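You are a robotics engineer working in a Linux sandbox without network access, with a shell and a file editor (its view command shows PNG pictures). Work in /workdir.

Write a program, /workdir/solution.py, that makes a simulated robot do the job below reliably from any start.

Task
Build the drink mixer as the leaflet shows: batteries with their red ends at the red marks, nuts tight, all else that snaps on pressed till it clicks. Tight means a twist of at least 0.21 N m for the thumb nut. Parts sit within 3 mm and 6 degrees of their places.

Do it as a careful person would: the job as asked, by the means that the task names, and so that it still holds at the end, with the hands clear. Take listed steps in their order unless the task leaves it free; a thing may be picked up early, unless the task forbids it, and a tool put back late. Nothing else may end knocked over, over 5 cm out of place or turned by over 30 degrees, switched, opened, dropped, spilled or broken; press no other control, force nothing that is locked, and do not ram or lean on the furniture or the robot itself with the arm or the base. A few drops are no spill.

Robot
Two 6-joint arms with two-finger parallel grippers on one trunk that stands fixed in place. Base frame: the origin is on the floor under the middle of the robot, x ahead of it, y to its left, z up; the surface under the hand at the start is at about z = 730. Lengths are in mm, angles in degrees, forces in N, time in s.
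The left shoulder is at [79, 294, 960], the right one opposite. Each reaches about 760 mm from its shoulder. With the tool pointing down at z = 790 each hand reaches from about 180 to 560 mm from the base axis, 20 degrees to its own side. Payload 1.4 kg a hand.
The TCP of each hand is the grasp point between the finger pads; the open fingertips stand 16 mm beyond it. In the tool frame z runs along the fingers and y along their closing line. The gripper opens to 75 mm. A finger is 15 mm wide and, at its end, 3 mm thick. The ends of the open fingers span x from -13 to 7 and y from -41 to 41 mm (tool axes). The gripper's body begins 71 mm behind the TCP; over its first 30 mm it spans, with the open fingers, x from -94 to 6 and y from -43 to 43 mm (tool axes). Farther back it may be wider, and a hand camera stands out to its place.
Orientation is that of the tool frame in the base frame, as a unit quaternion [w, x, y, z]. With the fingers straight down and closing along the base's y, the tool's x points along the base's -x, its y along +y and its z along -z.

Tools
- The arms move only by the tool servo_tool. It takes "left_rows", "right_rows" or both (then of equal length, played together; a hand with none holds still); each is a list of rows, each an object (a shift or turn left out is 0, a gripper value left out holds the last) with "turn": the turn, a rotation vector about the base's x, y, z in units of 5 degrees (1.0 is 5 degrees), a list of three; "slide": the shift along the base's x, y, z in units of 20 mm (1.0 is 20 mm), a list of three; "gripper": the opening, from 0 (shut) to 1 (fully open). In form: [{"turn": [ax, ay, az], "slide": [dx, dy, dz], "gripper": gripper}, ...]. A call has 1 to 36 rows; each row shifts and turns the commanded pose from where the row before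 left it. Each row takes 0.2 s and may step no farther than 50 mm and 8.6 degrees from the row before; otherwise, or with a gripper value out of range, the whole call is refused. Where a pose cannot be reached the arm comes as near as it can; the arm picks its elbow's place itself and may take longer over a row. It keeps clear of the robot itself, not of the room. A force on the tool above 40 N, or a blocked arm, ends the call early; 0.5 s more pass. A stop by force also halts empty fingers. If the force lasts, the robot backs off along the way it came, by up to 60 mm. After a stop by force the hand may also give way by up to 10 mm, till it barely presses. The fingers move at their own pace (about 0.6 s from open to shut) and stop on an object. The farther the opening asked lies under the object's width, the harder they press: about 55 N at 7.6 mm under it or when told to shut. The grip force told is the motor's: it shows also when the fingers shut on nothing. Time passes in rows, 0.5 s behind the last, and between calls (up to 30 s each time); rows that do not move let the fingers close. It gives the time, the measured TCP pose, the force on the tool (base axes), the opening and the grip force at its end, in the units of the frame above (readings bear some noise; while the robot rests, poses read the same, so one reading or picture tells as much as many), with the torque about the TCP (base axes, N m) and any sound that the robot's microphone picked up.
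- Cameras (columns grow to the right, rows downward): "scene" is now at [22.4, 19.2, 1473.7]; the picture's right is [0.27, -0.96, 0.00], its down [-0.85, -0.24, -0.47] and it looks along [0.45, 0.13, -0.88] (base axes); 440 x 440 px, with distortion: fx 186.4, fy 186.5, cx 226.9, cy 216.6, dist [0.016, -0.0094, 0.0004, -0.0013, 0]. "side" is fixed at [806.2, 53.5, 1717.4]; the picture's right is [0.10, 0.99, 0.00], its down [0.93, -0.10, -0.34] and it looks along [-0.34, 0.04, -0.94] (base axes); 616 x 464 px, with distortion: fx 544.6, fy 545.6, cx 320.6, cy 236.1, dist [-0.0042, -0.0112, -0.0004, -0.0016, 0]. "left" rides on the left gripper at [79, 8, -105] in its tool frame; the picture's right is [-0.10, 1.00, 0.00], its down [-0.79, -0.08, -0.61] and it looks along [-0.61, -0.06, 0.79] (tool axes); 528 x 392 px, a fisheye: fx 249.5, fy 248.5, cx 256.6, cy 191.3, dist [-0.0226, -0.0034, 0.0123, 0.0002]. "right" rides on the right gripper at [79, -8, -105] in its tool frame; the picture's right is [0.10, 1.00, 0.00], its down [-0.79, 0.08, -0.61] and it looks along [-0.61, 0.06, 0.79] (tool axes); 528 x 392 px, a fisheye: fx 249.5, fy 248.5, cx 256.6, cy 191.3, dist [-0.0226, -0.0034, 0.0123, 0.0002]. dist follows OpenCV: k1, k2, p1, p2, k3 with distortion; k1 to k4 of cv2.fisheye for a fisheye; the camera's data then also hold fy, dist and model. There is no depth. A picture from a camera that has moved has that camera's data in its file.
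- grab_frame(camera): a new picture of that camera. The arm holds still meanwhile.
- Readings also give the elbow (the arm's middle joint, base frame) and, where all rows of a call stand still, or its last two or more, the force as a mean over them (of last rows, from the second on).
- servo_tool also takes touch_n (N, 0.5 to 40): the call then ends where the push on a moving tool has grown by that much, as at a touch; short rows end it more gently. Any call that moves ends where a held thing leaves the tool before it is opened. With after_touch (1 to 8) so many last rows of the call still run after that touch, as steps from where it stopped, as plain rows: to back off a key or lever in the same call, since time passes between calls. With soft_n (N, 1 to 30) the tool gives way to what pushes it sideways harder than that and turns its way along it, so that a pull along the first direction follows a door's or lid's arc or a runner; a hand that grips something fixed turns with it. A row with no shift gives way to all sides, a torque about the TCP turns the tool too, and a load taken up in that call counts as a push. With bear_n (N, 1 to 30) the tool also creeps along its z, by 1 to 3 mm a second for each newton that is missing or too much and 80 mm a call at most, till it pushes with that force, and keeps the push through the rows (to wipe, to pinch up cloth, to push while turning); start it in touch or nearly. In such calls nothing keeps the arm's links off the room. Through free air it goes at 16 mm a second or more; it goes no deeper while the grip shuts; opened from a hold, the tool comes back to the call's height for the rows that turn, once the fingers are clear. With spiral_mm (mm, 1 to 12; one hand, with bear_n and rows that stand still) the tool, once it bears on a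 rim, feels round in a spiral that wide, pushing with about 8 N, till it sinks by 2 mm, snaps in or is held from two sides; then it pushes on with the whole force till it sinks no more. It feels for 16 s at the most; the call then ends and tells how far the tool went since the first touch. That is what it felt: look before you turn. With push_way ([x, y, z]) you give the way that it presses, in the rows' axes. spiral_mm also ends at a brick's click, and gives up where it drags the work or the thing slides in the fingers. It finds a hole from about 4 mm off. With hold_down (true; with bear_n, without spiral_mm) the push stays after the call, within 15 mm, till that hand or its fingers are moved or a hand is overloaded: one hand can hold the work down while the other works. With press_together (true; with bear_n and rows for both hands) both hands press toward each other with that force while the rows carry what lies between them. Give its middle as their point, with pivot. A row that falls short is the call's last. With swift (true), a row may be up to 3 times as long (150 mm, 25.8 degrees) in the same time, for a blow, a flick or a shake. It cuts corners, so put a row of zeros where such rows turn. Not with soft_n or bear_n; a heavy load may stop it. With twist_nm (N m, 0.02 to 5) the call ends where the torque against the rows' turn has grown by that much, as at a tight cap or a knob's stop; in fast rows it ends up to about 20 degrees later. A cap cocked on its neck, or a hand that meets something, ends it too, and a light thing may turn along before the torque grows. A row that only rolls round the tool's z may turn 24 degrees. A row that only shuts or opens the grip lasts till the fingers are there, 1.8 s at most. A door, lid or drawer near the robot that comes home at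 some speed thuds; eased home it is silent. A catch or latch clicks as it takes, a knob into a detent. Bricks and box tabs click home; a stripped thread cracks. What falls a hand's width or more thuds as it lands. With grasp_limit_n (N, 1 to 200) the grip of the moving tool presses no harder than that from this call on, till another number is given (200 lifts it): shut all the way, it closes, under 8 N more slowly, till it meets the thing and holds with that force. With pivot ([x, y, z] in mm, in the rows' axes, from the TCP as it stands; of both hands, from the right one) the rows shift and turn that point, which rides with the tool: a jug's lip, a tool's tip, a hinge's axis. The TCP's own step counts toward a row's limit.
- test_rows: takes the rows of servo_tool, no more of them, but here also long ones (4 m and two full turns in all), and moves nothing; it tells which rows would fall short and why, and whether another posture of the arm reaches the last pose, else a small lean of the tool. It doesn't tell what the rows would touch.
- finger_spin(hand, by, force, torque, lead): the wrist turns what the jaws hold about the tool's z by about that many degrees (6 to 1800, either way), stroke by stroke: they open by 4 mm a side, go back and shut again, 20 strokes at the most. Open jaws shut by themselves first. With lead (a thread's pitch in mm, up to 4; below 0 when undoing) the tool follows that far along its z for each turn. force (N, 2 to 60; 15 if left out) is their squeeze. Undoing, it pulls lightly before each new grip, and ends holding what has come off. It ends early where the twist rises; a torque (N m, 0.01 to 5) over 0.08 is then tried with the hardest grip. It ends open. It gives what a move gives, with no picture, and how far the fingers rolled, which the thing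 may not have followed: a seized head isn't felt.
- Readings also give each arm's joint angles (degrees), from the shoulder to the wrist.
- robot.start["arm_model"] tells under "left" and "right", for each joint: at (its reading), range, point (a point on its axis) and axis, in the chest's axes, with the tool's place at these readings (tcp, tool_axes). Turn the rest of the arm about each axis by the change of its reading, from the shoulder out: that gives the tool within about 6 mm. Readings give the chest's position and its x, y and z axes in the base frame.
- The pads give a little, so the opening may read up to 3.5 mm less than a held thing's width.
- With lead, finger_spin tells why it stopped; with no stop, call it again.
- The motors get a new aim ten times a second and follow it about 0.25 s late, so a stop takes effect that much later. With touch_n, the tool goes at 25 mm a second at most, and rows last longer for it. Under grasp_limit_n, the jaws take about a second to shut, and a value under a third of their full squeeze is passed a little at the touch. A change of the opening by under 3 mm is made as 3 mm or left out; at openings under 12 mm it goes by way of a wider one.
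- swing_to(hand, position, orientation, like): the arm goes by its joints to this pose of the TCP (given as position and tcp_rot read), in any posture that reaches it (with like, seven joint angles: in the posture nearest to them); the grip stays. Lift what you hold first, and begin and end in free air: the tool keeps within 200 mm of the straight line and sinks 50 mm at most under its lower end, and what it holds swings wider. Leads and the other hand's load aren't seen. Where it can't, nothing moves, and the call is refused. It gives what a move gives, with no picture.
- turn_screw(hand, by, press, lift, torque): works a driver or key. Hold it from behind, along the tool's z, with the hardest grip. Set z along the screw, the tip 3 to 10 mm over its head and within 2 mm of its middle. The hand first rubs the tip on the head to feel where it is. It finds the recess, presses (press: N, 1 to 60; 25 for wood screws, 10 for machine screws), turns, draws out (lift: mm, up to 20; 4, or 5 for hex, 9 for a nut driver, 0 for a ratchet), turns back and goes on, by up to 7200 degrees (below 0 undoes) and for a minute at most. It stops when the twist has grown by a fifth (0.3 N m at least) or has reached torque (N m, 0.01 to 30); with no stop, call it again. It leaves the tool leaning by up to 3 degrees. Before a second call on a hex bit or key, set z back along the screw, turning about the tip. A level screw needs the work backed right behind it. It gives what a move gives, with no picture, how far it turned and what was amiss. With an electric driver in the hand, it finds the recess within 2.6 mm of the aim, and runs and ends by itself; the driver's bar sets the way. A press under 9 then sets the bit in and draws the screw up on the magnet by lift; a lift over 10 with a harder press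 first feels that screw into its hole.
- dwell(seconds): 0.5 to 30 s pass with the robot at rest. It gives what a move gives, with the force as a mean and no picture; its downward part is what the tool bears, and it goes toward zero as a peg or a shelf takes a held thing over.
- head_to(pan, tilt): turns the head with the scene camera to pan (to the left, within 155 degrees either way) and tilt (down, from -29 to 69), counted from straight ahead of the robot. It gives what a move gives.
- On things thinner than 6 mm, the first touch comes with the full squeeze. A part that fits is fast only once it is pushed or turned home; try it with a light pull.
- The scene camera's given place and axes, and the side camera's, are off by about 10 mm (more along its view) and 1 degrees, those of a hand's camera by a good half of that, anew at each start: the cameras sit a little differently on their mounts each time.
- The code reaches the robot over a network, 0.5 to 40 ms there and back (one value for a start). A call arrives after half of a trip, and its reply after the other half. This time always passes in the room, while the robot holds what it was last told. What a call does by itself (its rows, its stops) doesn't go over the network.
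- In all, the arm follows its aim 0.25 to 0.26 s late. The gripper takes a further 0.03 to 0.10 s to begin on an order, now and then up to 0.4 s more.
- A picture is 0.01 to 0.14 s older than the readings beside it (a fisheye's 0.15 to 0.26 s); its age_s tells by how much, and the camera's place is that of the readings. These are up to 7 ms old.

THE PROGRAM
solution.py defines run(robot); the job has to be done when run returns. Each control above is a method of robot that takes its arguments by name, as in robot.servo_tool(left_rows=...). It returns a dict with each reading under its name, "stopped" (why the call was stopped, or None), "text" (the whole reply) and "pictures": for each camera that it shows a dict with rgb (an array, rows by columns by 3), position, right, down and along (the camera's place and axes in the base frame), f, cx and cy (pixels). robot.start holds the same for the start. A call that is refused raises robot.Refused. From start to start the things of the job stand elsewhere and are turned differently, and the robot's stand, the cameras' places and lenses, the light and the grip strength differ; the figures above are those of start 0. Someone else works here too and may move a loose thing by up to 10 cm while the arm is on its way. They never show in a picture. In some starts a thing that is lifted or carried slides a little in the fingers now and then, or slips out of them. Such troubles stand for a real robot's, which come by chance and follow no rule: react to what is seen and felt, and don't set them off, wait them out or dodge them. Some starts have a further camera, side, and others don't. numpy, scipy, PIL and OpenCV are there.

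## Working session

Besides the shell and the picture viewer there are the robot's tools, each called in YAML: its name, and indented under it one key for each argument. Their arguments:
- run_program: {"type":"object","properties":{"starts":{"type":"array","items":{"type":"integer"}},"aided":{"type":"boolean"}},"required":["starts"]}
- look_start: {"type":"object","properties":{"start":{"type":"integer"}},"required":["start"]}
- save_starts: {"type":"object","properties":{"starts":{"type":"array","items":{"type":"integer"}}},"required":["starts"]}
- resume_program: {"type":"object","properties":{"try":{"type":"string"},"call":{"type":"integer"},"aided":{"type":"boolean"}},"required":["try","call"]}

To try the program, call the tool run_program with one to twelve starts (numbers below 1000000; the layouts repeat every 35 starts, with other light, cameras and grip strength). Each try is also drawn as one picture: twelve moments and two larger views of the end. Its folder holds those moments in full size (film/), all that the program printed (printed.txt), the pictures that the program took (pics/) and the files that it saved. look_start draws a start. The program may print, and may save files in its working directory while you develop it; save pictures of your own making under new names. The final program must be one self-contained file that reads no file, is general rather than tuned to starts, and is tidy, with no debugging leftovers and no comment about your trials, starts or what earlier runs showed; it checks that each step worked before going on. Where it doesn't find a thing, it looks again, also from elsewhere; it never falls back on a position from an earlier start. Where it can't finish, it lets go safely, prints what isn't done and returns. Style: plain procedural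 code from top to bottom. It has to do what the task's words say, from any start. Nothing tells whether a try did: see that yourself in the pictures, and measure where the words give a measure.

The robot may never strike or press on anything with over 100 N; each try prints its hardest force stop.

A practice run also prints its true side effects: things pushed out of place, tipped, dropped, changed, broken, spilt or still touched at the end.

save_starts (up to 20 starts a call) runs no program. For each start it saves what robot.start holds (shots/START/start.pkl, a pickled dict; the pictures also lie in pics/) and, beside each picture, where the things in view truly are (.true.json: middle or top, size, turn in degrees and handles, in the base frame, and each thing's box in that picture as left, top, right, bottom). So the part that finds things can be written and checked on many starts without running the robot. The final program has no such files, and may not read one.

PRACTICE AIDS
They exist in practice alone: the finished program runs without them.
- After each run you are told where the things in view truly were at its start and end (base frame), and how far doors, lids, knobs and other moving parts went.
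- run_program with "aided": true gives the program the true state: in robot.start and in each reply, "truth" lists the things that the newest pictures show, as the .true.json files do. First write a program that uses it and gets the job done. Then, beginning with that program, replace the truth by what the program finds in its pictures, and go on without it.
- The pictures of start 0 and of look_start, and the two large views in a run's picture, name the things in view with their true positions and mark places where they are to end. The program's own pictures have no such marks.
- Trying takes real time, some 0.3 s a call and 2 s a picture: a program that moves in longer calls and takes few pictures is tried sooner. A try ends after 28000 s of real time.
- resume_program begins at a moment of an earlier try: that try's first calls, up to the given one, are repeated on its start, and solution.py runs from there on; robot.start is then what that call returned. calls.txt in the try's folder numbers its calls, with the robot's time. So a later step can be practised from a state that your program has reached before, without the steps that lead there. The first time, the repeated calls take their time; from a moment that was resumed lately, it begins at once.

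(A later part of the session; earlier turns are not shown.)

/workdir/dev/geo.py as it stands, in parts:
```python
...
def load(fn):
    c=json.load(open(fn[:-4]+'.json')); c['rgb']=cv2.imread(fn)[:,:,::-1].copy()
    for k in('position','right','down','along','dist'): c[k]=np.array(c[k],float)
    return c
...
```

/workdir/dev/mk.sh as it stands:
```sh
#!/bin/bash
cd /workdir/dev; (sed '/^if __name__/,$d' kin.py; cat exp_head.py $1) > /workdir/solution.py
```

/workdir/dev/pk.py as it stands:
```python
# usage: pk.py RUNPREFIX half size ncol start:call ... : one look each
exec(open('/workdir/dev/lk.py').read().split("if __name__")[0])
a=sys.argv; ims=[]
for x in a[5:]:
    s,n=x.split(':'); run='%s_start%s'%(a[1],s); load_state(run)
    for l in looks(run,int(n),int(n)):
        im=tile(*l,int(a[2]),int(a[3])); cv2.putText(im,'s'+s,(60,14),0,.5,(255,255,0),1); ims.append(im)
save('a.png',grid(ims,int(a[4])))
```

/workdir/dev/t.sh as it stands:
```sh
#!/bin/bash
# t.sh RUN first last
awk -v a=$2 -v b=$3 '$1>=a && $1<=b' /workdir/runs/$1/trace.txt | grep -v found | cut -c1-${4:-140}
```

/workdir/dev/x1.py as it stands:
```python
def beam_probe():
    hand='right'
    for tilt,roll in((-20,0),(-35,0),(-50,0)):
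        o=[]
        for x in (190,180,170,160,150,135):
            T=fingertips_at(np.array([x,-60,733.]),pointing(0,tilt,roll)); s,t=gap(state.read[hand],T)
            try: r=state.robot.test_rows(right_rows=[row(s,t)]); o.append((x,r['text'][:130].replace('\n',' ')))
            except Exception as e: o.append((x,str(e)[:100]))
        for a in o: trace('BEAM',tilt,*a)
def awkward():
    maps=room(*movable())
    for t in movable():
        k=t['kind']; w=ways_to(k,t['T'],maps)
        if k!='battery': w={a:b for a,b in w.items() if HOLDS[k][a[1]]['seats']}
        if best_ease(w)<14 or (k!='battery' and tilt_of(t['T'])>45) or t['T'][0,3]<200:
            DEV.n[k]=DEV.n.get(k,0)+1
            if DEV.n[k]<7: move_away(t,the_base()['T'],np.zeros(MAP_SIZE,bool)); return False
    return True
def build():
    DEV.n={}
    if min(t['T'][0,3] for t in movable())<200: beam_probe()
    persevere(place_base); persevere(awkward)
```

run_program:
  starts: [105,118,121,124,126,132,133,109]

```text
start 105: the program ran to its end; ended at 592 s after 395 calls; force stops 0; side effects: none; picture: runs/036_start105/film.png
truly, at the start (base frame, mm): mixer base middle [625.0, 100.0, 815.0], turned 92.0 degrees; drip dish middle [648.0, 399.0, 736.0], turned 178.0 degrees; steel beaker middle [649.0, 299.0, 775.0], turned -89.0 degrees; motor bridge middle [746.0, -124.0, 736.0], turned 83.0 degrees; post sleeve middle [525.0, -197.0, 795.0], turned -90.0 degrees; buffer ring middle [423.0, 442.0, 734.0], turned 5.0 degrees; post sleeve middle [575.0, -197.0, 795.0], turned -90.0 degrees; buffer ring middle [518.0, 232.0, 734.0], turned -134.0 degrees; whisk middle [494.0, 23.0, 786.0], turned 77.0 degrees; mixer battery middle [332.0, 343.0, 737.0], turned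 65.0 degrees; mixer battery middle [537.0, 368.0, 737.0], turned -14.0 degrees; mixer battery middle [433.0, 182.0, 737.0], turned 76.0 degrees; mixer battery middle [405.0, 291.0, 737.0], turned 164.0 degrees; thumb nut middle [365.0, -61.0, 737.0], turned 114.0 degrees; thumb nut middle [393.0, -122.0, 737.0], turned 105.0 degrees; battery cover middle [530.0, 413.0, 740.0], turned -90.0 degrees
truly, at the end (base frame, mm): mixer base middle [445.0, -13.0, 815.0], turned 68.0 degrees; drip dish middle [648.0, 399.0, 736.0], turned 178.0 degrees; steel beaker middle [649.0, 299.0, 775.0], turned -89.0 degrees; motor bridge middle [364.0, -224.0, 736.0], turned 132.0 degrees; post sleeve middle [525.0, -197.0, 795.0], turned -90.0 degrees; buffer ring middle [423.0, 442.0, 734.0], turned 5.0 degrees; post sleeve middle [575.0, -197.0, 795.0], turned -90.0 degrees; buffer ring middle [518.0, 232.0, 734.0], turned -134.0 degrees; whisk middle [320.0, 236.0, 786.0], turned -163.0 degrees; mixer battery middle [332.0, 343.0, 737.0], turned 65.0 degrees; mixer battery middle [537.0, 368.0, 737.0], turned -14.0 degrees; mixer battery middle [425.0, 184.0, 737.0], turned 74.0 degrees; mixer battery middle [405.0, 291.0, 737.0], turned 164.0 degrees; thumb nut middle [276.0, -9.0, 737.0], turned 144.0 degrees; thumb nut middle [312.0, 60.0, 737.0], turned 75.0 degrees; battery cover middle [530.0, 413.0, 740.0], turned -90.0 degrees
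Trouble: the base is not where it was

start 118: the program ran to its end; ended at 522 s after 341 calls; force stops 0; side effects: none; picture: runs/036_start118/film.png
truly, at the start (base frame, mm): mixer base middle [583.0, 20.0, 815.0], turned -91.0 degrees; drip dish middle [603.0, 319.0, 736.0], turned 31.0 degrees; steel beaker middle [701.0, 233.0, 775.0], turned 171.0 degrees; motor bridge middle [492.0, -152.0, 736.0], turned 1.0 degrees; post sleeve middle [525.0, -297.0, 795.0], turned -90.0 degrees; buffer ring middle [718.0, 27.0, 734.0], turned -131.0 degrees; post sleeve middle [575.0, -297.0, 795.0], turned -90.0 degrees; buffer ring middle [358.0, -12.0, 734.0], turned -12.0 degrees; whisk middle [460.0, -64.0, 786.0], turned -171.0 degrees; mixer battery middle [419.0, 15.0, 737.0], turned -20.0 degrees; mixer battery middle [779.0, 267.0, 737.0], turned 129.0 degrees; mixer battery middle [374.0, 202.0, 737.0], turned 147.0 degrees; mixer battery middle [499.0, 356.0, 737.0], turned -167.0 degrees; thumb nut middle [333.0, -156.0, 737.0], turned -104.0 degrees; thumb nut middle [527.0, -218.0, 737.0], turned 66.0 degrees; battery cover middle [413.0, 106.0, 740.0], turned 86.0 degrees
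truly, at the end (base frame, mm): mixer base middle [472.0, 22.0, 815.0], turned -88.0 degrees; drip dish middle [603.0, 319.0, 736.0], turned 31.0 degrees; steel beaker middle [304.0, 279.0, 775.0], turned 126.0 degrees; motor bridge middle [492.0, -152.0, 736.0], turned 1.0 degrees; post sleeve middle [525.0, -297.0, 795.0], turned -90.0 degrees; buffer ring middle [677.0, 86.0, 734.0], turned -130.0 degrees; post sleeve middle [575.0, -297.0, 795.0], turned -90.0 degrees; buffer ring middle [358.0, -12.0, 734.0], turned -12.0 degrees; whisk middle [269.0, -174.0, 786.0], turned -113.0 degrees; mixer battery middle [304.0, -70.0, 737.0], turned -45.0 degrees; mixer battery middle [661.0, 225.0, 737.0], turned 129.0 degrees; mixer battery middle [374.0, 202.0, 737.0], turned 147.0 degrees; mixer battery middle [499.0, 356.0, 737.0], turned -167.0 degrees; thumb nut middle [333.0, -156.0, 737.0], turned -104.0 degrees; thumb nut middle [527.0, -218.0, 737.0], turned 66.0 degrees; battery cover middle [303.0, 106.0, 740.0], turned -180.0 degrees
Trouble: the battery is not where it was

start 121: the program ran to its end; ended at 363 s after 256 calls; force stops 0; side effects: none; picture: runs/036_start121/film.png
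truly, at the start (base frame, mm): mixer base middle [610.0, -74.0, 815.0], turned -85.0 degrees; drip dish middle [796.0, 192.0, 736.0], turned -20.0 degrees; steel beaker middle [657.0, 111.0, 775.0], turned -84.0 degrees; motor bridge middle [496.0, -270.0, 736.0], turned 1.0 degrees; post sleeve middle [525.0, -397.0, 795.0], turned -90.0 degrees; buffer ring middle [481.0, -165.0, 734.0], turned 119.0 degrees; post sleeve middle [575.0, -397.0, 795.0], turned -90.0 degrees; buffer ring middle [551.0, -352.0, 734.0], turned 22.0 degrees; whisk middle [331.0, -196.0, 786.0], turned -111.0 degrees; mixer battery middle [355.0, 61.0, 737.0], turned -64.0 degrees; mixer battery middle [416.0, 68.0, 737.0], turned 147.0 degrees; mixer battery middle [419.0, -20.0, 737.0], turned -168.0 degrees; mixer battery middle [381.0, 138.0, 737.0], turned -40.0 degrees; thumb nut middle [405.0, -337.0, 737.0], turned 99.0 degrees; thumb nut middle [480.0, -332.0, 737.0], turned -63.0 degrees; battery cover middle [538.0, 191.0, 740.0], turned -91.0 degrees
truly, at the end (base frame, mm): mixer base middle [446.0, -105.0, 815.0], turned -81.0 degrees; drip dish middle [768.0, 197.0, 736.0], turned -20.0 degrees; steel beaker middle [310.0, 212.0, 775.0], turned -144.0 degrees; motor bridge middle [309.0, -383.0, 736.0], turned 90.0 degrees; post sleeve middle [525.0, -397.0, 795.0], turned -90.0 degrees; buffer ring middle [271.0, -102.0, 734.0], turned -165.0 degrees; post sleeve middle [575.0, -397.0, 795.0], turned -90.0 degrees; buffer ring middle [551.0, -352.0, 734.0], turned 22.0 degrees; whisk middle [331.0, -196.0, 786.0], turned -111.0 degrees; mixer battery middle [355.0, 61.0, 737.0], turned -64.0 degrees; mixer battery middle [416.0, 68.0, 737.0], turned 147.0 degrees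; mixer battery middle [272.0, 3.0, 737.0], turned 135.0 degrees; mixer battery middle [381.0, 138.0, 737.0], turned -40.0 degrees; thumb nut middle [405.0, -337.0, 737.0], turned 99.0 degrees; thumb nut middle [480.0, -332.0, 737.0], turned -63.0 degrees; battery cover middle [538.0, 191.0, 740.0], turned -91.0 degrees

start 124: the program ran to its end; ended at 262 s after 170 calls; force stops 0; side effects: none; picture: runs/036_start124/film.png
truly, at the start (base frame, mm): mixer base middle [536.0, 107.0, 815.0], turned 80.0 degrees; drip dish middle [697.0, 399.0, 736.0], turned -122.0 degrees; steel beaker middle [620.0, 308.0, 775.0], turned -82.0 degrees; motor bridge middle [641.0, -203.0, 736.0], turned 94.0 degrees; post sleeve middle [475.0, -197.0, 795.0], turned -90.0 degrees; buffer ring middle [387.0, 30.0, 734.0], turned 98.0 degrees; post sleeve middle [525.0, -197.0, 795.0], turned -90.0 degrees; buffer ring middle [387.0, 233.0, 734.0], turned 174.0 degrees; whisk middle [429.0, -190.0, 786.0], turned 174.0 degrees; mixer battery middle [430.0, 441.0, 737.0], turned -131.0 degrees; mixer battery middle [333.0, 180.0, 737.0], turned 40.0 degrees; mixer battery middle [501.0, 340.0, 741.0], turned -87.0 degrees; mixer battery middle [534.0, 313.0, 741.0], turned -91.0 degrees; thumb nut middle [448.0, -69.0, 737.0], turned 64.0 degrees; thumb nut middle [358.0, -92.0, 737.0], turned -60.0 degrees; battery cover middle [313.0, 393.0, 740.0], turned 101.0 degrees
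truly, at the end (base frame, mm): mixer base middle [478.0, 103.0, 815.0], turned 67.0 degrees; drip dish middle [697.0, 399.0, 736.0], turned -122.0 degrees; steel beaker middle [620.0, 308.0, 775.0], turned -82.0 degrees; motor bridge middle [348.0, -204.0, 736.0], turned 136.0 degrees; post sleeve middle [475.0, -197.0, 795.0], turned -90.0 degrees; buffer ring middle [307.0, 73.0, 734.0], turned -7.0 degrees; post sleeve middle [525.0, -197.0, 795.0], turned -90.0 degrees; buffer ring middle [387.0, 233.0, 734.0], turned 174.0 degrees; whisk middle [429.0, -190.0, 786.0], turned 174.0 degrees; mixer battery middle [430.0, 441.0, 737.0], turned -131.0 degrees; mixer battery middle [333.0, 180.0, 737.0], turned 40.0 degrees; mixer battery middle [501.0, 340.0, 741.0], turned -87.0 degrees; mixer battery middle [534.0, 313.0, 741.0], turned -91.0 degrees; thumb nut middle [448.0, -69.0, 737.0], turned 64.0 degrees; thumb nut middle [358.0, -92.0, 737.0], turned -60.0 degrees; battery cover middle [313.0, 393.0, 740.0], turned 101.0 degrees

start 126: the program ran to its end; ended at 162 s after 105 calls; force stops 0; side effects: none; picture: runs/036_start126/film.png
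truly, at the start (base frame, mm): mixer base middle [490.0, 28.0, 815.0], turned -90.0 degrees; drip dish middle [538.0, 304.0, 736.0], turned -89.0 degrees; steel beaker middle [567.0, 209.0, 775.0], turned -83.0 degrees; motor bridge middle [555.0, -198.0, 736.0], turned -113.0 degrees; post sleeve middle [425.0, -297.0, 795.0], turned -90.0 degrees; buffer ring middle [282.0, 152.0, 734.0], turned 155.0 degrees; post sleeve middle [475.0, -297.0, 795.0], turned -90.0 degrees; buffer ring middle [430.0, -186.0, 734.0], turned 33.0 degrees; whisk middle [347.0, -326.0, 786.0], turned -73.0 degrees; mixer battery middle [344.0, -103.0, 737.0], turned -143.0 degrees; mixer battery middle [310.0, 92.0, 737.0], turned 91.0 degrees; mixer battery middle [346.0, 357.0, 737.0], turned 7.0 degrees; mixer battery middle [280.0, 219.0, 737.0], turned -55.0 degrees; thumb nut middle [183.0, -124.0, 737.0], turned -125.0 degrees; thumb nut middle [403.0, -135.0, 737.0], turned 12.0 degrees; battery cover middle [429.0, 288.0, 740.0], turned -92.0 degrees
truly, at the end (base frame, mm): mixer base middle [490.0, 28.0, 815.0], turned -90.0 degrees; drip dish middle [538.0, 304.0, 736.0], turned -89.0 degrees; steel beaker middle [567.0, 209.0, 775.0], turned -83.0 degrees; motor bridge middle [555.0, -198.0, 736.0], turned -113.0 degrees; post sleeve middle [425.0, -297.0, 795.0], turned -90.0 degrees; buffer ring middle [282.0, 152.0, 734.0], turned 155.0 degrees; post sleeve middle [475.0, -297.0, 795.0], turned -90.0 degrees; buffer ring middle [430.0, -186.0, 734.0], turned 33.0 degrees; whisk middle [347.0, -326.0, 786.0], turned -73.0 degrees; mixer battery middle [344.0, -103.0, 737.0], turned -143.0 degrees; mixer battery middle [310.0, 92.0, 737.0], turned 91.0 degrees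; mixer battery middle [346.0, 357.0, 737.0], turned 7.0 degrees; mixer battery middle [280.0, 219.0, 737.0], turned -55.0 degrees; thumb nut middle [262.0, -67.0, 737.0], turned -19.0 degrees; thumb nut middle [403.0, -135.0, 737.0], turned 12.0 degrees; battery cover middle [429.0, 288.0, 740.0], turned -92.0 degrees

start 132: the program ran to its end; ended at 334 s after 219 calls; force stops 0; side effects: none; picture: runs/036_start132/film.png
truly, at the start (base frame, mm): mixer base middle [540.0, 240.0, 815.0], turned -50.0 degrees; drip dish middle [404.0, 511.0, 736.0], turned -176.0 degrees; steel beaker middle [429.0, 404.0, 775.0], turned -49.0 degrees; motor bridge middle [569.0, -11.0, 736.0], turned 39.0 degrees; post sleeve middle [723.0, -51.0, 795.0], turned -45.0 degrees; buffer ring middle [461.0, 21.0, 734.0], turned 18.0 degrees; post sleeve middle [758.0, -16.0, 795.0], turned -45.0 degrees; buffer ring middle [393.0, 171.0, 734.0], turned -104.0 degrees; whisk middle [396.0, 65.0, 786.0], turned 73.0 degrees; mixer battery middle [357.0, 259.0, 740.0], turned 138.0 degrees; mixer battery middle [266.0, 242.0, 737.0], turned -115.0 degrees; mixer battery middle [455.0, 106.0, 737.0], turned 54.0 degrees; mixer battery middle [396.0, 358.0, 741.0], turned -48.0 degrees; thumb nut middle [440.0, -77.0, 737.0], turned -151.0 degrees; thumb nut middle [661.0, -45.0, 737.0], turned -84.0 degrees; battery cover middle [238.0, 349.0, 740.0], turned -48.0 degrees
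truly, at the end (base frame, mm): mixer base middle [484.0, 157.0, 815.0], turned -51.0 degrees; drip dish middle [404.0, 511.0, 736.0], turned -176.0 degrees; steel beaker middle [429.0, 404.0, 775.0], turned -49.0 degrees; motor bridge middle [569.0, -11.0, 736.0], turned 39.0 degrees; post sleeve middle [723.0, -51.0, 795.0], turned -45.0 degrees; buffer ring middle [461.0, 21.0, 734.0], turned 18.0 degrees; post sleeve middle [758.0, -16.0, 795.0], turned -45.0 degrees; buffer ring middle [341.0, -32.0, 734.0], turned -75.0 degrees; whisk middle [396.0, 65.0, 786.0], turned 73.0 degrees; mixer battery middle [313.0, 37.0, 737.0], turned -124.0 degrees; mixer battery middle [266.0, 242.0, 737.0], turned -115.0 degrees; mixer battery middle [235.0, 73.0, 737.0], turned -90.0 degrees; mixer battery middle [396.0, 358.0, 741.0], turned -48.0 degrees; thumb nut middle [440.0, -77.0, 737.0], turned -151.0 degrees; thumb nut middle [661.0, -45.0, 737.0], turned -84.0 degrees; battery cover middle [238.0, 349.0, 740.0], turned -48.0 degrees

start 133: the program ran to its end; ended at 662 s after 415 calls; force stops 0; side effects: none; picture: runs/036_start133/film.png
truly, at the start (base frame, mm): mixer base middle [540.0, 28.0, 815.0], turned -90.0 degrees; drip dish middle [594.0, 324.0, 736.0], turned -179.0 degrees; steel beaker middle [638.0, 233.0, 775.0], turned 91.0 degrees; motor bridge middle [471.0, -151.0, 736.0], turned 1.0 degrees; post sleeve middle [475.0, -297.0, 795.0], turned -90.0 degrees; buffer ring middle [669.0, -134.0, 734.0], turned -20.0 degrees; post sleeve middle [525.0, -297.0, 795.0], turned -90.0 degrees; buffer ring middle [664.0, 144.0, 734.0], turned -67.0 degrees; whisk middle [645.0, -53.0, 743.0], turned -167.0 degrees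; mixer battery middle [312.0, 302.0, 737.0], turned 95.0 degrees; mixer battery middle [426.0, 36.0, 737.0], turned 87.0 degrees; mixer battery middle [406.0, -86.0, 737.0], turned 32.0 degrees; mixer battery middle [395.0, 278.0, 737.0], turned 174.0 degrees; thumb nut middle [357.0, -171.0, 737.0], turned -2.0 degrees; thumb nut middle [558.0, -238.0, 737.0], turned -115.0 degrees; battery cover middle [283.0, 90.0, 740.0], turned -93.0 degrees
truly, at the end (base frame, mm): mixer base middle [433.0, 25.0, 815.0], turned -87.0 degrees; drip dish middle [594.0, 324.0, 736.0], turned -179.0 degrees; steel beaker middle [638.0, 233.0, 775.0], turned 91.0 degrees; motor bridge middle [471.0, -151.0, 736.0], turned 1.0 degrees; post sleeve middle [475.0, -297.0, 795.0], turned -90.0 degrees; buffer ring middle [669.0, -134.0, 734.0], turned -20.0 degrees; post sleeve middle [525.0, -297.0, 795.0], turned -90.0 degrees; buffer ring middle [664.0, 144.0, 734.0], turned -67.0 degrees; whisk middle [308.0, -309.0, 786.0], turned 59.0 degrees; mixer battery middle [312.0, 302.0, 737.0], turned 95.0 degrees; mixer battery middle [325.0, 221.0, 737.0], turned 1.0 degrees; mixer battery middle [261.0, 113.0, 737.0], turned -133.0 degrees; mixer battery middle [395.0, 278.0, 737.0], turned 174.0 degrees; thumb nut middle [357.0, -171.0, 737.0], turned -2.0 degrees; thumb nut middle [558.0, -238.0, 737.0], turned -115.0 degrees; battery cover middle [228.0, 18.0, 740.0], turned -92.0 degrees
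Trouble: the cover is not where it was
Trouble: the whisk is not where it was

start 109: the program ran to its end; ended at 630 s after 383 calls; force stops 1, the hardest at 40 N; side effects: none; picture: runs/036_start109/film.png
truly, at the start (base frame, mm): mixer base middle [590.0, 28.0, 815.0], turned -90.0 degrees; drip dish middle [780.0, 316.0, 736.0], turned 46.0 degrees; steel beaker middle [675.0, 221.0, 775.0], turned -98.0 degrees; motor bridge middle [531.0, -163.0, 736.0], turned 10.0 degrees; post sleeve middle [525.0, -297.0, 795.0], turned -90.0 degrees; buffer ring middle [420.0, -28.0, 734.0], turned -178.0 degrees; post sleeve middle [575.0, -297.0, 795.0], turned -90.0 degrees; buffer ring middle [415.0, -279.0, 734.0], turned 11.0 degrees; whisk middle [347.0, -207.0, 786.0], turned 167.0 degrees; mixer battery middle [381.0, 133.0, 737.0], turned -47.0 degrees; mixer battery middle [382.0, 259.0, 737.0], turned 164.0 degrees; mixer battery middle [468.0, -44.0, 737.0], turned 83.0 degrees; mixer battery middle [476.0, 169.0, 739.0], turned -117.0 degrees; thumb nut middle [306.0, -90.0, 737.0], turned 177.0 degrees; thumb nut middle [631.0, -208.0, 737.0], turned 4.0 degrees; battery cover middle [567.0, 317.0, 740.0], turned 10.0 degrees
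truly, at the end (base frame, mm): mixer base middle [448.0, -53.0, 815.0], turned -87.0 degrees; drip dish middle [777.0, 320.0, 736.0], turned 46.0 degrees; steel beaker middle [675.0, 221.0, 775.0], turned -98.0 degrees; motor bridge middle [339.0, -320.0, 736.0], turned 134.0 degrees; post sleeve middle [525.0, -297.0, 795.0], turned -90.0 degrees; buffer ring middle [277.0, 65.0, 734.0], turned -45.0 degrees; post sleeve middle [575.0, -297.0, 795.0], turned -90.0 degrees; buffer ring middle [415.0, -279.0, 734.0], turned 11.0 degrees; whisk middle [347.0, -207.0, 786.0], turned 167.0 degrees; mixer battery middle [381.0, 133.0, 737.0], turned -47.0 degrees; mixer battery middle [382.0, 259.0, 737.0], turned 164.0 degrees; mixer battery middle [275.0, 136.0, 737.0], turned -2.0 degrees; mixer battery middle [476.0, 169.0, 739.0], turned -117.0 degrees; thumb nut middle [306.0, -90.0, 737.0], turned 177.0 degrees; thumb nut middle [631.0, -208.0, 737.0], turned 4.0 degrees; battery cover middle [567.0, 317.0, 740.0], turned 10.0 degrees
Trouble: the cap is not where it was
Trouble: the hand is held back
```

```bash
cd /workdir; grep BEAM runs/036_start126/trace.txt | cut -c1-150 | sed 's/this moves nothing//' | awk 'NR%2==0'; for s in 105 118 121 132 133 109; do echo == $s; grep -h -A3 "RAKE\|BASE" runs/036_start$s/trace.txt | grep "RAKE\|raked\|BASE" | cut -c1-120 > /tmp/x; grep -h "RAKE\|raked\|BASE\|TROUBLE\|!\|held back\|shut base" runs/036_start$s/trace.txt | cut -c1-125; done
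```

```text
60 BEAM -20 180 every row is in reach
60 BEAM -20 160 right hand would fall short: row 1 (row 1: the arm would meet the robot's body; short by 120.0 mm and 10.0 degrees; another postur
60 BEAM -20 135 right hand would fall short: row 1 (row 1: the arm would meet the robot's body; short by 223.0 mm and 18.0 degrees; no clear postu
66 BEAM -35 180 every row is in reach
66 BEAM -35 160 right hand would fall short: row 1 (row 1: the arm would meet the robot's body; short by 127.0 mm and 13.0 degrees; another postur
66 BEAM -35 135 right hand would fall short: row 1 (row 1: the arm would meet the robot's body; short by 229.0 mm and 24.0 degrees; no clear postu
72 BEAM -50 180 every row is in reach
72 BEAM -50 160 right hand would fall short: row 1 (row 1: the arm would meet the robot's body; short by 158.0 mm and 21.0 degrees; another postur
72 BEAM -50 135 right hand would fall short: row 1 (row 1: the arm would meet the robot's body; short by 237.0 mm and 30.0 degrees; another postur
== 105
54 BASE [611.  123.9] 95 strain 224 cost 137 (array([431. ,   3.9]), 70)
218 TROUBLE the base is not where it was @ place_base drag_base grasp refit refit_base
267    ! right hand out of reach, approached as far as the arm can: row 8 (row 8: joint 4 at its end (1 is at the shoulder); 
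268    ! right hand out of reach, approached as far as the arm can: row 2 (row 2: joint 4 at its end (1 is at the shoulder); 
273 BASE [610.6 123.3] 95 strain 224 cost 51 (array([430.6,   3.3]), 70)
293   shut base [ 0.3 -0.2 -0.8] [0.1 0.2 0.2] w 58.3
303 RAKE bridge [740.6 -93.8] right tilt 52 [-58.4  13.6   0. ] ease 63
324   raked [-58.   12.3  -2.8] [ 0.2 -0.8 -0.5] [2.3, -0.5, 3.2]
328 RAKE bridge [691.1 -83.7] right tilt 35 [-67.8  59.1   0. ] ease 66
343   raked [-66.7  57.4   0.1] [ 0.5 -1.5 -1.2] [2.1, 0.1, 3.0]
== 118
54 BASE [579.5  17.3] -91 strain 183 cost 114 (array([459.5,  17.3]), -91)
185   shut base [0.3 0.4 0.3] [-0.   0.1 -0. ] w 58.5
229 RAKE battery [778.  263.1] left tilt 58 [-39.9   2.    0. ] ease 36
244   raked [-38.4   2.4  -0.1] [ 0.  -0.3  0.1] [2.9, -0.9, 0.1]
247 RAKE battery [737.5 266.1] left tilt 52 [-33.6  21.7   0. ] ease 46
260   raked [-33.9  15.6  -8.1] [ 0.2  0.3 -0.7] [4.8, -0.8, -0.4]
263 TROUBLE the battery is not where it was @ awkward move_away rake refit
319 RAKE ring [714.2  22.8] left tilt 52 [-54.2  71.8   0. ] ease 75
337   raked [-48.8  66.9  -0. ] [-0.6 -0.9 -0.6] [1.6, -1.3, 3.0]
== 121
54 BASE [602.8 -79.9] -86 strain 222 cost 92 (array([ 422.8, -119.9]), -85)
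188   shut base [-0.   0.2 -0.4] [ 0.   0.  -0.1] w 58.3
236 RAKE dish [791.7 185.3] left tilt 52 [-34.6   5.4   0. ] ease 27
251   raked [-30.4   4.8   0.4] [-0.2 -1.3 -0. ] [1.8, -1.0, 2.2]
== 132
54 BASE [535.2 233.3] -50 strain 112 cost 134 (array([475.2, 153.3]), -50)
185   shut base [-0.5  0.4 -0.7] [-0.1 -0.1  0.1] w 58.3
194 RAKE cap [770.9 122.9] left tilt 68 [-64.8  62.5   0. ] ease 72
215   raked [-59.5  59.5   0.5] [-0.  -0.9 -0.8] [1.8, -0.6, 3.1]
== 133
54 BASE [542.1  12. ] -92 strain 122 cost 106 (array([422.1,  12. ]), -91)
58 TROUBLE the cover is not where it was @ place_base move_away relocate pick grasp refit
79    ! left hand out of reach, approached as far as the arm can: row 7 (row 7: joint 4 at its end (1 is at the shoulder); sh
80    ! left hand out of reach, approached as far as the arm can: row 2 (row 2: joint 4 at its end (1 is at the shoulder); sh
81    ! left hand out of reach, approached as far as the arm can: row 2 (row 2: joint 4 at its end (1 is at the shoulder); sh
82    ! left hand out of reach, approached as far as the arm can: row 2 (row 2: joint 4 at its end (1 is at the shoulder); sh
113 BASE [542.   12.1] -92 strain 122 cost 91 (array([422. ,  12.1]), -91)
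276   shut base [ 1.  -0.1  0.1] [-0.1  0.1 -0. ] w 58.1
327 TROUBLE the whisk is not where it was @ awkward move_away relocate set_down refit
349    ! left hand out of reach, approached as far as the arm can: row 7 (row 7: joint 4 at its end (1 is at the shoulder); s
350    ! left hand out of reach, approached as far as the arm can: row 2 (row 2: joint 4 at its end (1 is at the shoulder); s
351    ! left hand out of reach, approached as far as the arm can: row 2 (row 2: joint 4 at its end (1 is at the shoulder); s
== 109
54 BASE [579.6  37.4] -89 strain 181 cost 98 (array([419.6, -42.6]), -89)
215   shut base [-0.9  0.6 -0.9] [ 0.1 -0.1 -0.1] w 58.5
224 RAKE cap [ 764.3 -280.2] right tilt 52 [-79.2  42.8   0. ] ease 70
245   raked [-80.9  41.9 -26.2] [-0.   4.4 -0.4] [-0.9, -0.1, 0.2]
249 TROUBLE the cap is not where it was @ awkward move_away rake refit
301 RAKE cap [ 762.1 -279.9] right tilt 52 [-52.8  28.5   0. ] ease 67
316   raked [-53.1  26.6   0.2] [-0.2 -1.2 -1. ] [2.1, -0.6, 2.8]
321 RAKE dish [767.4 328.6] left tilt 52 [-18.7  29.6   0. ] ease 38
330    ! stopped in row 2 (left hand): the force on the tool passed its limit at 40 N (the readings are from after the stop);
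330   held back [ 8.4  0.3 12.1] [-0.  -0.3 -0. ] [-9.5, -0.7, 2.1]
330 TROUBLE the hand is held back @ awkward move_away rake settle
```

```bash
cd /workdir; grep "BEAM.* 170 " runs/036_start126/trace.txt | cut -c1-100; dev/t.sh 036_start105 205 218; awk '$1>=228 && $1<=246' runs/036_start109/servo.txt | cut -c1-175; echo; awk '$1>=321 && $1<=331' runs/036_start109/servo.txt | cut -c1-175
```

```text
60 BEAM -20 170 every row is in reach
66 BEAM -35 170 every row is in reach
72 BEAM -50 170 right hand would fall short: row 1 (row 1: the arm would meet the robot's body; shor
209   fit whisk [0.7 0.1 0.3] [-0.2  0.3  0. ] m 0.51 c 1.01
209 CK 394s cpu 80s
213   base [ 2.7  0.6 -0.6] [-0.1 -0.1  0.2] m 0.44
218   base [-10.6  -0.5   0.3] [0.9 1.7 1.2] m 0.22
218 TROUBLE the base is not where it was @ place_base drag_base grasp refit refit_base
228 r 2 [0 0 0] [0 0 0] -> [ 230.2 -437.9  979.4] [-36.7  -2.3   0.  106.9  75.2  90.8  -8.7] [-0.2  0.7 -0.6] 0.0 336.0
229 r 36 [393.5 243.5 -35.9] [-27.1 -38.2  70.8] -> [ 623.6 -193.6  946.4] [ 15.2  43.    0.   60.9  37.4  97.  -35.1] [-7.4 -2.2 -1.4] 0.0 347.5
230 r 13 [ 147.6 -101.9 -130.9] [-34.5 -15.9  30.3] -> [ 772.7 -293.6  816.2] [  4.8  76.    0.   43.    7.6  93.1 -90.3] [-2.7 -0.2  0.2] 0.0 350.6
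232 r 4 [ -3.9  -2.  -21.4] [-0.3  0.4  0. ] -> [ 770.5 -295.3  796.3] [  4.7  77.8   0.   43.7   5.3  93.1 -90.5] [-2.3  0.4  1.2] 0.0 352.0
233 r 2 [-1.2 -0.3 -1.4] [-0. -0.  0.] -> [ 767.2 -295.9  787.9] [  4.6  77.9   0.   45.1   4.4  93.1 -90.6] [-8.8 -1.   1.8] 0.0 353.1
234 r 2 [1.5 0.2 6.7] [-0.1 -0.7 -0.1] -> [ 767.5 -295.8  790.5] [  4.6  77.4   0.   46.    3.6  93.  -90.8] [ 3.7  0.  -0.8] 0.0 354.1
235 r 2 [1.  0.4 4.1] [ 0.1 -0.4 -0.1] -> [ 767.6 -295.2  791.6] [  4.7  77.3   0.   46.    3.6  93.1 -90.8] [-6.5  0.2  1.6] 0.0 355.0
236 r 2 [0.8 0.3 3. ] [ 0.2 -0.3 -0.1] -> [ 769.7 -295.2  797. ] [  4.7  77.1   0.   45.5   3.8  93.1 -90.8] [-0.2 -0.5 -0.7] 0.0 355.9
237 r 2 [-0.9  0.2 -1.9] [ 0.1  0.2 -0. ] -> [ 769.8 -295.1  796.6] [  4.7  77.1   0.   45.8   3.3  93.1 -90.8] [ 1.7  0.9 -1.1] 0.0 356.8
238 r 2 [-1.   0.3 -3. ] [0.  0.2 0. ] -> [ 768.2 -295.5  794. ] [  4.7  76.9   0.   46.4   3.3  93.1 -90.8] [-0.7  0.2 -0.9] 0.0 357.8
239 r 2 [ 0.2  0.3 -2.5] [ 0.1 -0.  -0. ] -> [ 769.4 -295.6  796.9] [  4.6  76.9   0.   46.2   3.1  93.1 -90.5] [10.   1.1 -3.3] 0.0 358.7
240 r 2 [-0.7  0.3 -3.1] [-0.1  0.2  0.1] -> [ 769.1 -293.3  795.5] [  4.8  76.9   0.   46.4   2.7  93.1 -90.4] [ 5.7  0.6 -2. ] 0.0 359.6
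241 r 2 [-0.5  0.  -2.5] [-0.1  0.3  0.1] -> [ 767.9 -295.5  793.1] [  4.6  77.    0.   46.6   2.9  93.1 -90.4] [-2.7 -0.6  0. ] 0.0 360.5
242 r 2 [ 0.4  0.2 -2.5] [-0.1  0.1  0. ] -> [ 769.8 -295.2  794.5] [  4.7  77.3   0.   45.9   2.8  93.1 -90.4] [ 0.7 -0.1  0.6] 0.0 361.4
243 r 6 [-16.4  -1.  -25.4] [ 0.7  5.1 -0.3] -> [ 765.  -295.8  786.5] [  4.6  77.2   0.   46.9   3.3  92.7 -90.3] [3.9 0.4 1. ] 0.0 363.1
244 r 9 [-39.6  21.4   0. ] [0. 0. 0.] -> [ 713.1 -276.5  760. ] [  7.   68.2   0.   69.   -5.6  94.2 -88.3] [ 3.8  0.5 -1.9] 0.0 365.4
245 r 8 [-26.6  27.5   0. ] [0. 0. 0.] -> [ 685.1 -249.1  758.4] [ 10.5  63.8   0.   78.7 -10.1  96.9 -85.7] [-0.9 -0.1  0.2] 0.0 367.6
246 r 2 [-0.5 -2.9  0.8] [ 0.2  0.1 -0.1] -> [ 685.3 -250.8  759.4] [ 10.3  63.7   0.   78.9 -10.2  96.8 -85.8] [ 1.   0.3 -0.7] 0.0 368.5

322 r 2 [-1.2 -0.6 -8.1] [-0.1  0.5  0. ] -> [ 717.3 -270.6  803.3] [  8.1  63.1   0.   75.5 -14.3  97.1 -88.6] [0.3 0.2 0.1] 0.0 518.5
323 r 34 [-485.3 -166.9  176.3] [  52.9   40.8 -109.4] -> [ 232.  -440.5  976.1] [-37.   -2.1   0.  107.5  73.9  90.5  -9.5] [ 0.7 -0.9 -0.3] 0.0 526.0
324 l 2 [0 0 0] [0 0 0] -> [243.5 437.3 976.2] [-33.9  -2.9   0.  107.9  71.7  92.9  -4.2] [1.8 0.8 0.4] 0.0 527.4
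325 l 36 [ 516.6 -128.7 -155. ] [ 16.5 -49.7 -19. ] -> [758.8 309.2 820.9] [  1.8  77.1   0.   32.8  14.9 103.3   9.9] [-11.9   0.6   0.1] 0.0 535.8
326 l 2 [  1.9   0.2 -22.9] [ 0. -0.  0.] -> [764.7 309.4 804.4] [  1.8  80.7   0.   29.9  13.4 103.3   9.9] [-6.2  0.9 -0.2] 0.0 536.7
328 l 4 [  0.6   0.5 -24. ] [ 0.1  0.3 -0.2] -> [764.8 308.8 786.6] [  1.8  83.4   0.   28.1  12.7 103.3   9.9] [-10.6   0.5   2.2] 0.0 538.1
329 l 3 [ 1.1  0.9 -6.2] [ 0.2  0.  -0.1] -> [760.  309.3 767. ] [  1.8  84.6   0.   29.4  11.5 103.4   9.6] [-24.7   1.3   4.7] 0.0 539.2
330 l 3 [ 5.8  0.2 13.5] [-0.2 -1.4 -0. ] -> [761.1 309.7 768. ] [  1.8  84.4   0.   29.9  10.7 103.4   9.7] [-9.5 -0.7  2.1] 0.0 540.1
331 l 5 [-0.1  0.2 30.2] [0. 0. 0.] -> [761.3 309.7 797.2] [  1.8  81.5   0.   28.9  14.8 103.4   9.6] [ 3.9  0.  -0.9] 0.0 541.6
```

```bash
cd /workdir; python3 dev/pk.py 036 70 400 3 109:231 109:249 109:307 105:213 105:218 133:327; dev/t.sh 036_start109 224 249;  dev/t.sh 036_start133 300 327
```

```text
224   base [ 1.3  1.6 -2.3] [-1.4  9.1  2.5] m 0.47
224 CK 412s cpu 85s
224 CK 412s cpu 85s
224 RAKE cap [ 764.3 -280.2] right tilt 52 [-79.2  42.8   0. ] ease 70
231   fit cap [-2.8  0.6 -0.9] [ 0.  0. -0.] m 0.35 c 0.80
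245   raked [-80.9  41.9 -26.2] [-0.   4.4 -0.4] [-0.9, -0.1, 0.2]
249   fit cap [-7.7  3.4 -0.1] [ 0. -0. -0.] m 0.04 c 0.00
249 TROUBLE the cap is not where it was @ awkward move_away rake refit
304   fit whisk [-0.2 -0.2  0.2] [0.  0.  0.1] m 0.31 c -0.11
305   shut whisk [ 1.3 -0.5 -0.4] [-0.1  0.1 -0. ] w 22.8
306   in hand [ 1.6  0.5 -0.6] [0.2 0.1 0.9] m 0.34
308   in hand [0. 0. 0.] [-0.1 -0.1 -0. ] m 0.35 0.25 0.20 0.18
313   in hand [-0.   0.2 -0.1] [-0.  0. -0.] m 0.44 0.33 0.30 0.32
327   fit whisk [-6.3  2.7 -0.1] [0. 0. 0.] m 0.14 c -0.02
327 TROUBLE the whisk is not where it was @ awkward move_away relocate set_down refit
```

View /workdir/v/a.png

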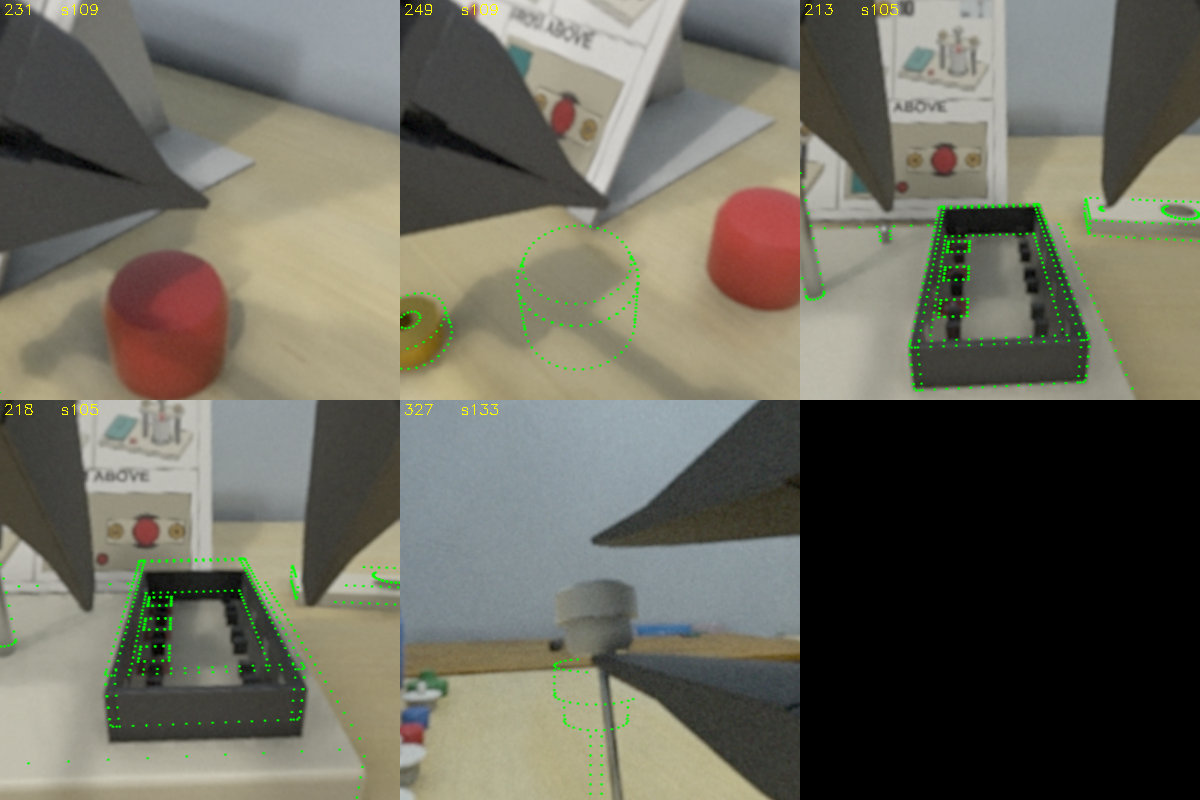

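```bash
cd /workdir; awk '$1>=210 && $1<=222' runs/036_start105/servo.txt | cut -c1-175; python3 - <<'E'
import json
for n in (213,218):
    d=json.load(open('/workdir/runs/036_start105/pics/%03d_left.json'%n)); print({k:d[k] for k in d if k in('age_s','position','along')})
E
awk '$1>=279 && $1<=293' runs/036_start105/trace.txt | cut -c1-100
```

```text
210 l 2 [-1.2 -0.4 -4.6] [ 0.2  0.4 -0.1] -> [318.2 225.9 870.8] [ 16.7  18.    0.  110.1  56.4  90.6  -1.8] [ 0.6  0.3 -0.4] 42.2 291.6
211 l 2 [0 0 0] [0 0 0] -> [317.6 226.2 870.2] [ 16.7  18.    0.  110.3  56.3  90.6  -1.8] [0.  0.6 0.2] 72.4 292.7
212 l 25 [ 273.  -230.6  -27.6] [-11.5 -45.2  17.8] -> [590.1  -5.7 846.1] [ 33.1  59.9   0.   51.4  31.8 108.9  29.9] [-3.7  1.3  0. ] 72.4 298.4
214 l 2 [ 2.9  1.1 -7. ] [0.1 0.1 0.1] -> [592.   -5.3 836.5] [ 32.9  61.2   0.   50.9  31.4 108.9  29.8] [-8.3  6.2 -0.7] 72.4 299.6
215 l 2 [1.6 1.4 2.6] [-0.2 -0.1  0.1] -> [594.5  -4.3 840.9] [ 32.7  61.3   0.   49.9  32.  108.8  29.6] [-2.6  2.5  0.9] 72.4 300.5
216 l 2 [ 0.2  1.6 -1.4] [0.  0.1 0.2] -> [595.4  -2.8 840.7] [ 32.6  61.3   0.   49.9  32.1 108.9  29.9] [-3.1  0.7 -0.3] 72.4 301.4
217 l 3 [ -0.5   0.2 -21.5] [ 0.1  0.  -0.1] -> [594.3  -2.3 817.5] [ 32.6  62.4   0.   53.1  27.8 108.9  29.8] [ 2.9 -1.4  0.5] 72.4 302.5
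219 l 4 [-0.3  0.5 25.1] [ 0. -0.  0.] -> [592.2  -0.5 832.3] [ 32.5  61.4   0.   51.3  31.4 108.9  29.8] [-0.3  0.7 -1.1] 72.4 304.1
220 l 2 [ -1.8   1.3 -10.3] [ 0.3  0.6 -0. ] -> [592.   -0.3 830.2] [ 32.6  61.4   0.   51.6  31.  108.9  29.8] [-6.7  4.4 -1. ] 72.4 305.0
221 l 2 [-0.2  0.2 -2.1] [0.1 0.  0. ] -> [591.8  -0.3 829.1] [ 32.5  61.5   0.   51.8  30.8 108.9  29.8] [ 1.6 -1.1 -0.9] 72.4 305.9
222 l 2 [0 0 0] [0 0 0] -> [591.8  -0.1 828.9] [ 32.5  61.4   0.   51.9  30.7 108.9  29.8] [-0.8  0.  -0.8] 75.0 306.9
279   base [ 1.2  1.9 -1.6] [0.4 0.1 0.4] m 0.44
283   base [-0.4 -0.4 -0.1] [0.  0.1 0.1] m 0.43
292   base [-0.3 -0.6  0.7] [ 0.   0.1 -0.1] m 0.44
293   shut base [ 0.3 -0.2 -0.8] [0.1 0.2 0.2] w 58.3Traceback (most recent call last):
  File "<stdin>", line 3, in <module>
FileNotFoundError: [Errno 2] No such file or directory: '/workdir/runs/036_start105/pics/213_left.json'
```

```bash
cd /workdir && ls && wc -l src/* && cat mk.sh && cat dev/ed.py
```

```text
__pycache__
dev
mk.sh
pics
runs
shots
solution.py
src
start0
v
    12 src/00_head.py
   155 src/10_geometry.py
   141 src/20_shapes.py
   144 src/30_calibrate.py
    84 src/40_fit.py
   222 src/42_find.py
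   170 src/45_robot.py
    51 src/50_survey.py
   224 src/60_paths.py
   106 src/65_holds.py
   144 src/70_looking.py
   284 src/75_handling.py
   329 src/80_planning.py
    30 src/90_run.py
  2096 total
#!/bin/bash
# usage: mk.sh final | mk.sh 'python line for DEV settings' [more dev files] -> solution.py
cd /workdir
if [ "$1" = final ]; then for f in src/*.py; do grep -v '#D$' $f; echo; echo; done | python3 -c "import sys,re; print(re.sub(r'\n{4,}','\n\n\n',sys.stdin.read()).rstrip())" > solution.py
else (for f in src/*.py dev/hooks.py "${@:2}"; do cat $f; echo; echo; done; echo "$1") > solution.py; fi
python3 -m py_compile solution.py
def edit(p,*pairs):
    p='/workdir/'+p; s=open(p).read()
    for a,b in pairs:
        assert s.count(a)==1,(p,a,s.count(a))
        s=s.replace(a,b)
    open(p,'w').write(s)
def redo(p,name,text):
    """replace top-level def name"""
    import re
    p='/workdir/'+p; s=open(p).read(); m=re.search(r'^def %s\(.*?(?=^\S|\Z)'%name,s,re.S|re.M); assert m,name
    s=s[:m.start()]+(text.strip('\n')+'\n\n\n' if text else '')+s[m.end():]; open(p,'w').write(s.rstrip('\n')+'\n')
```

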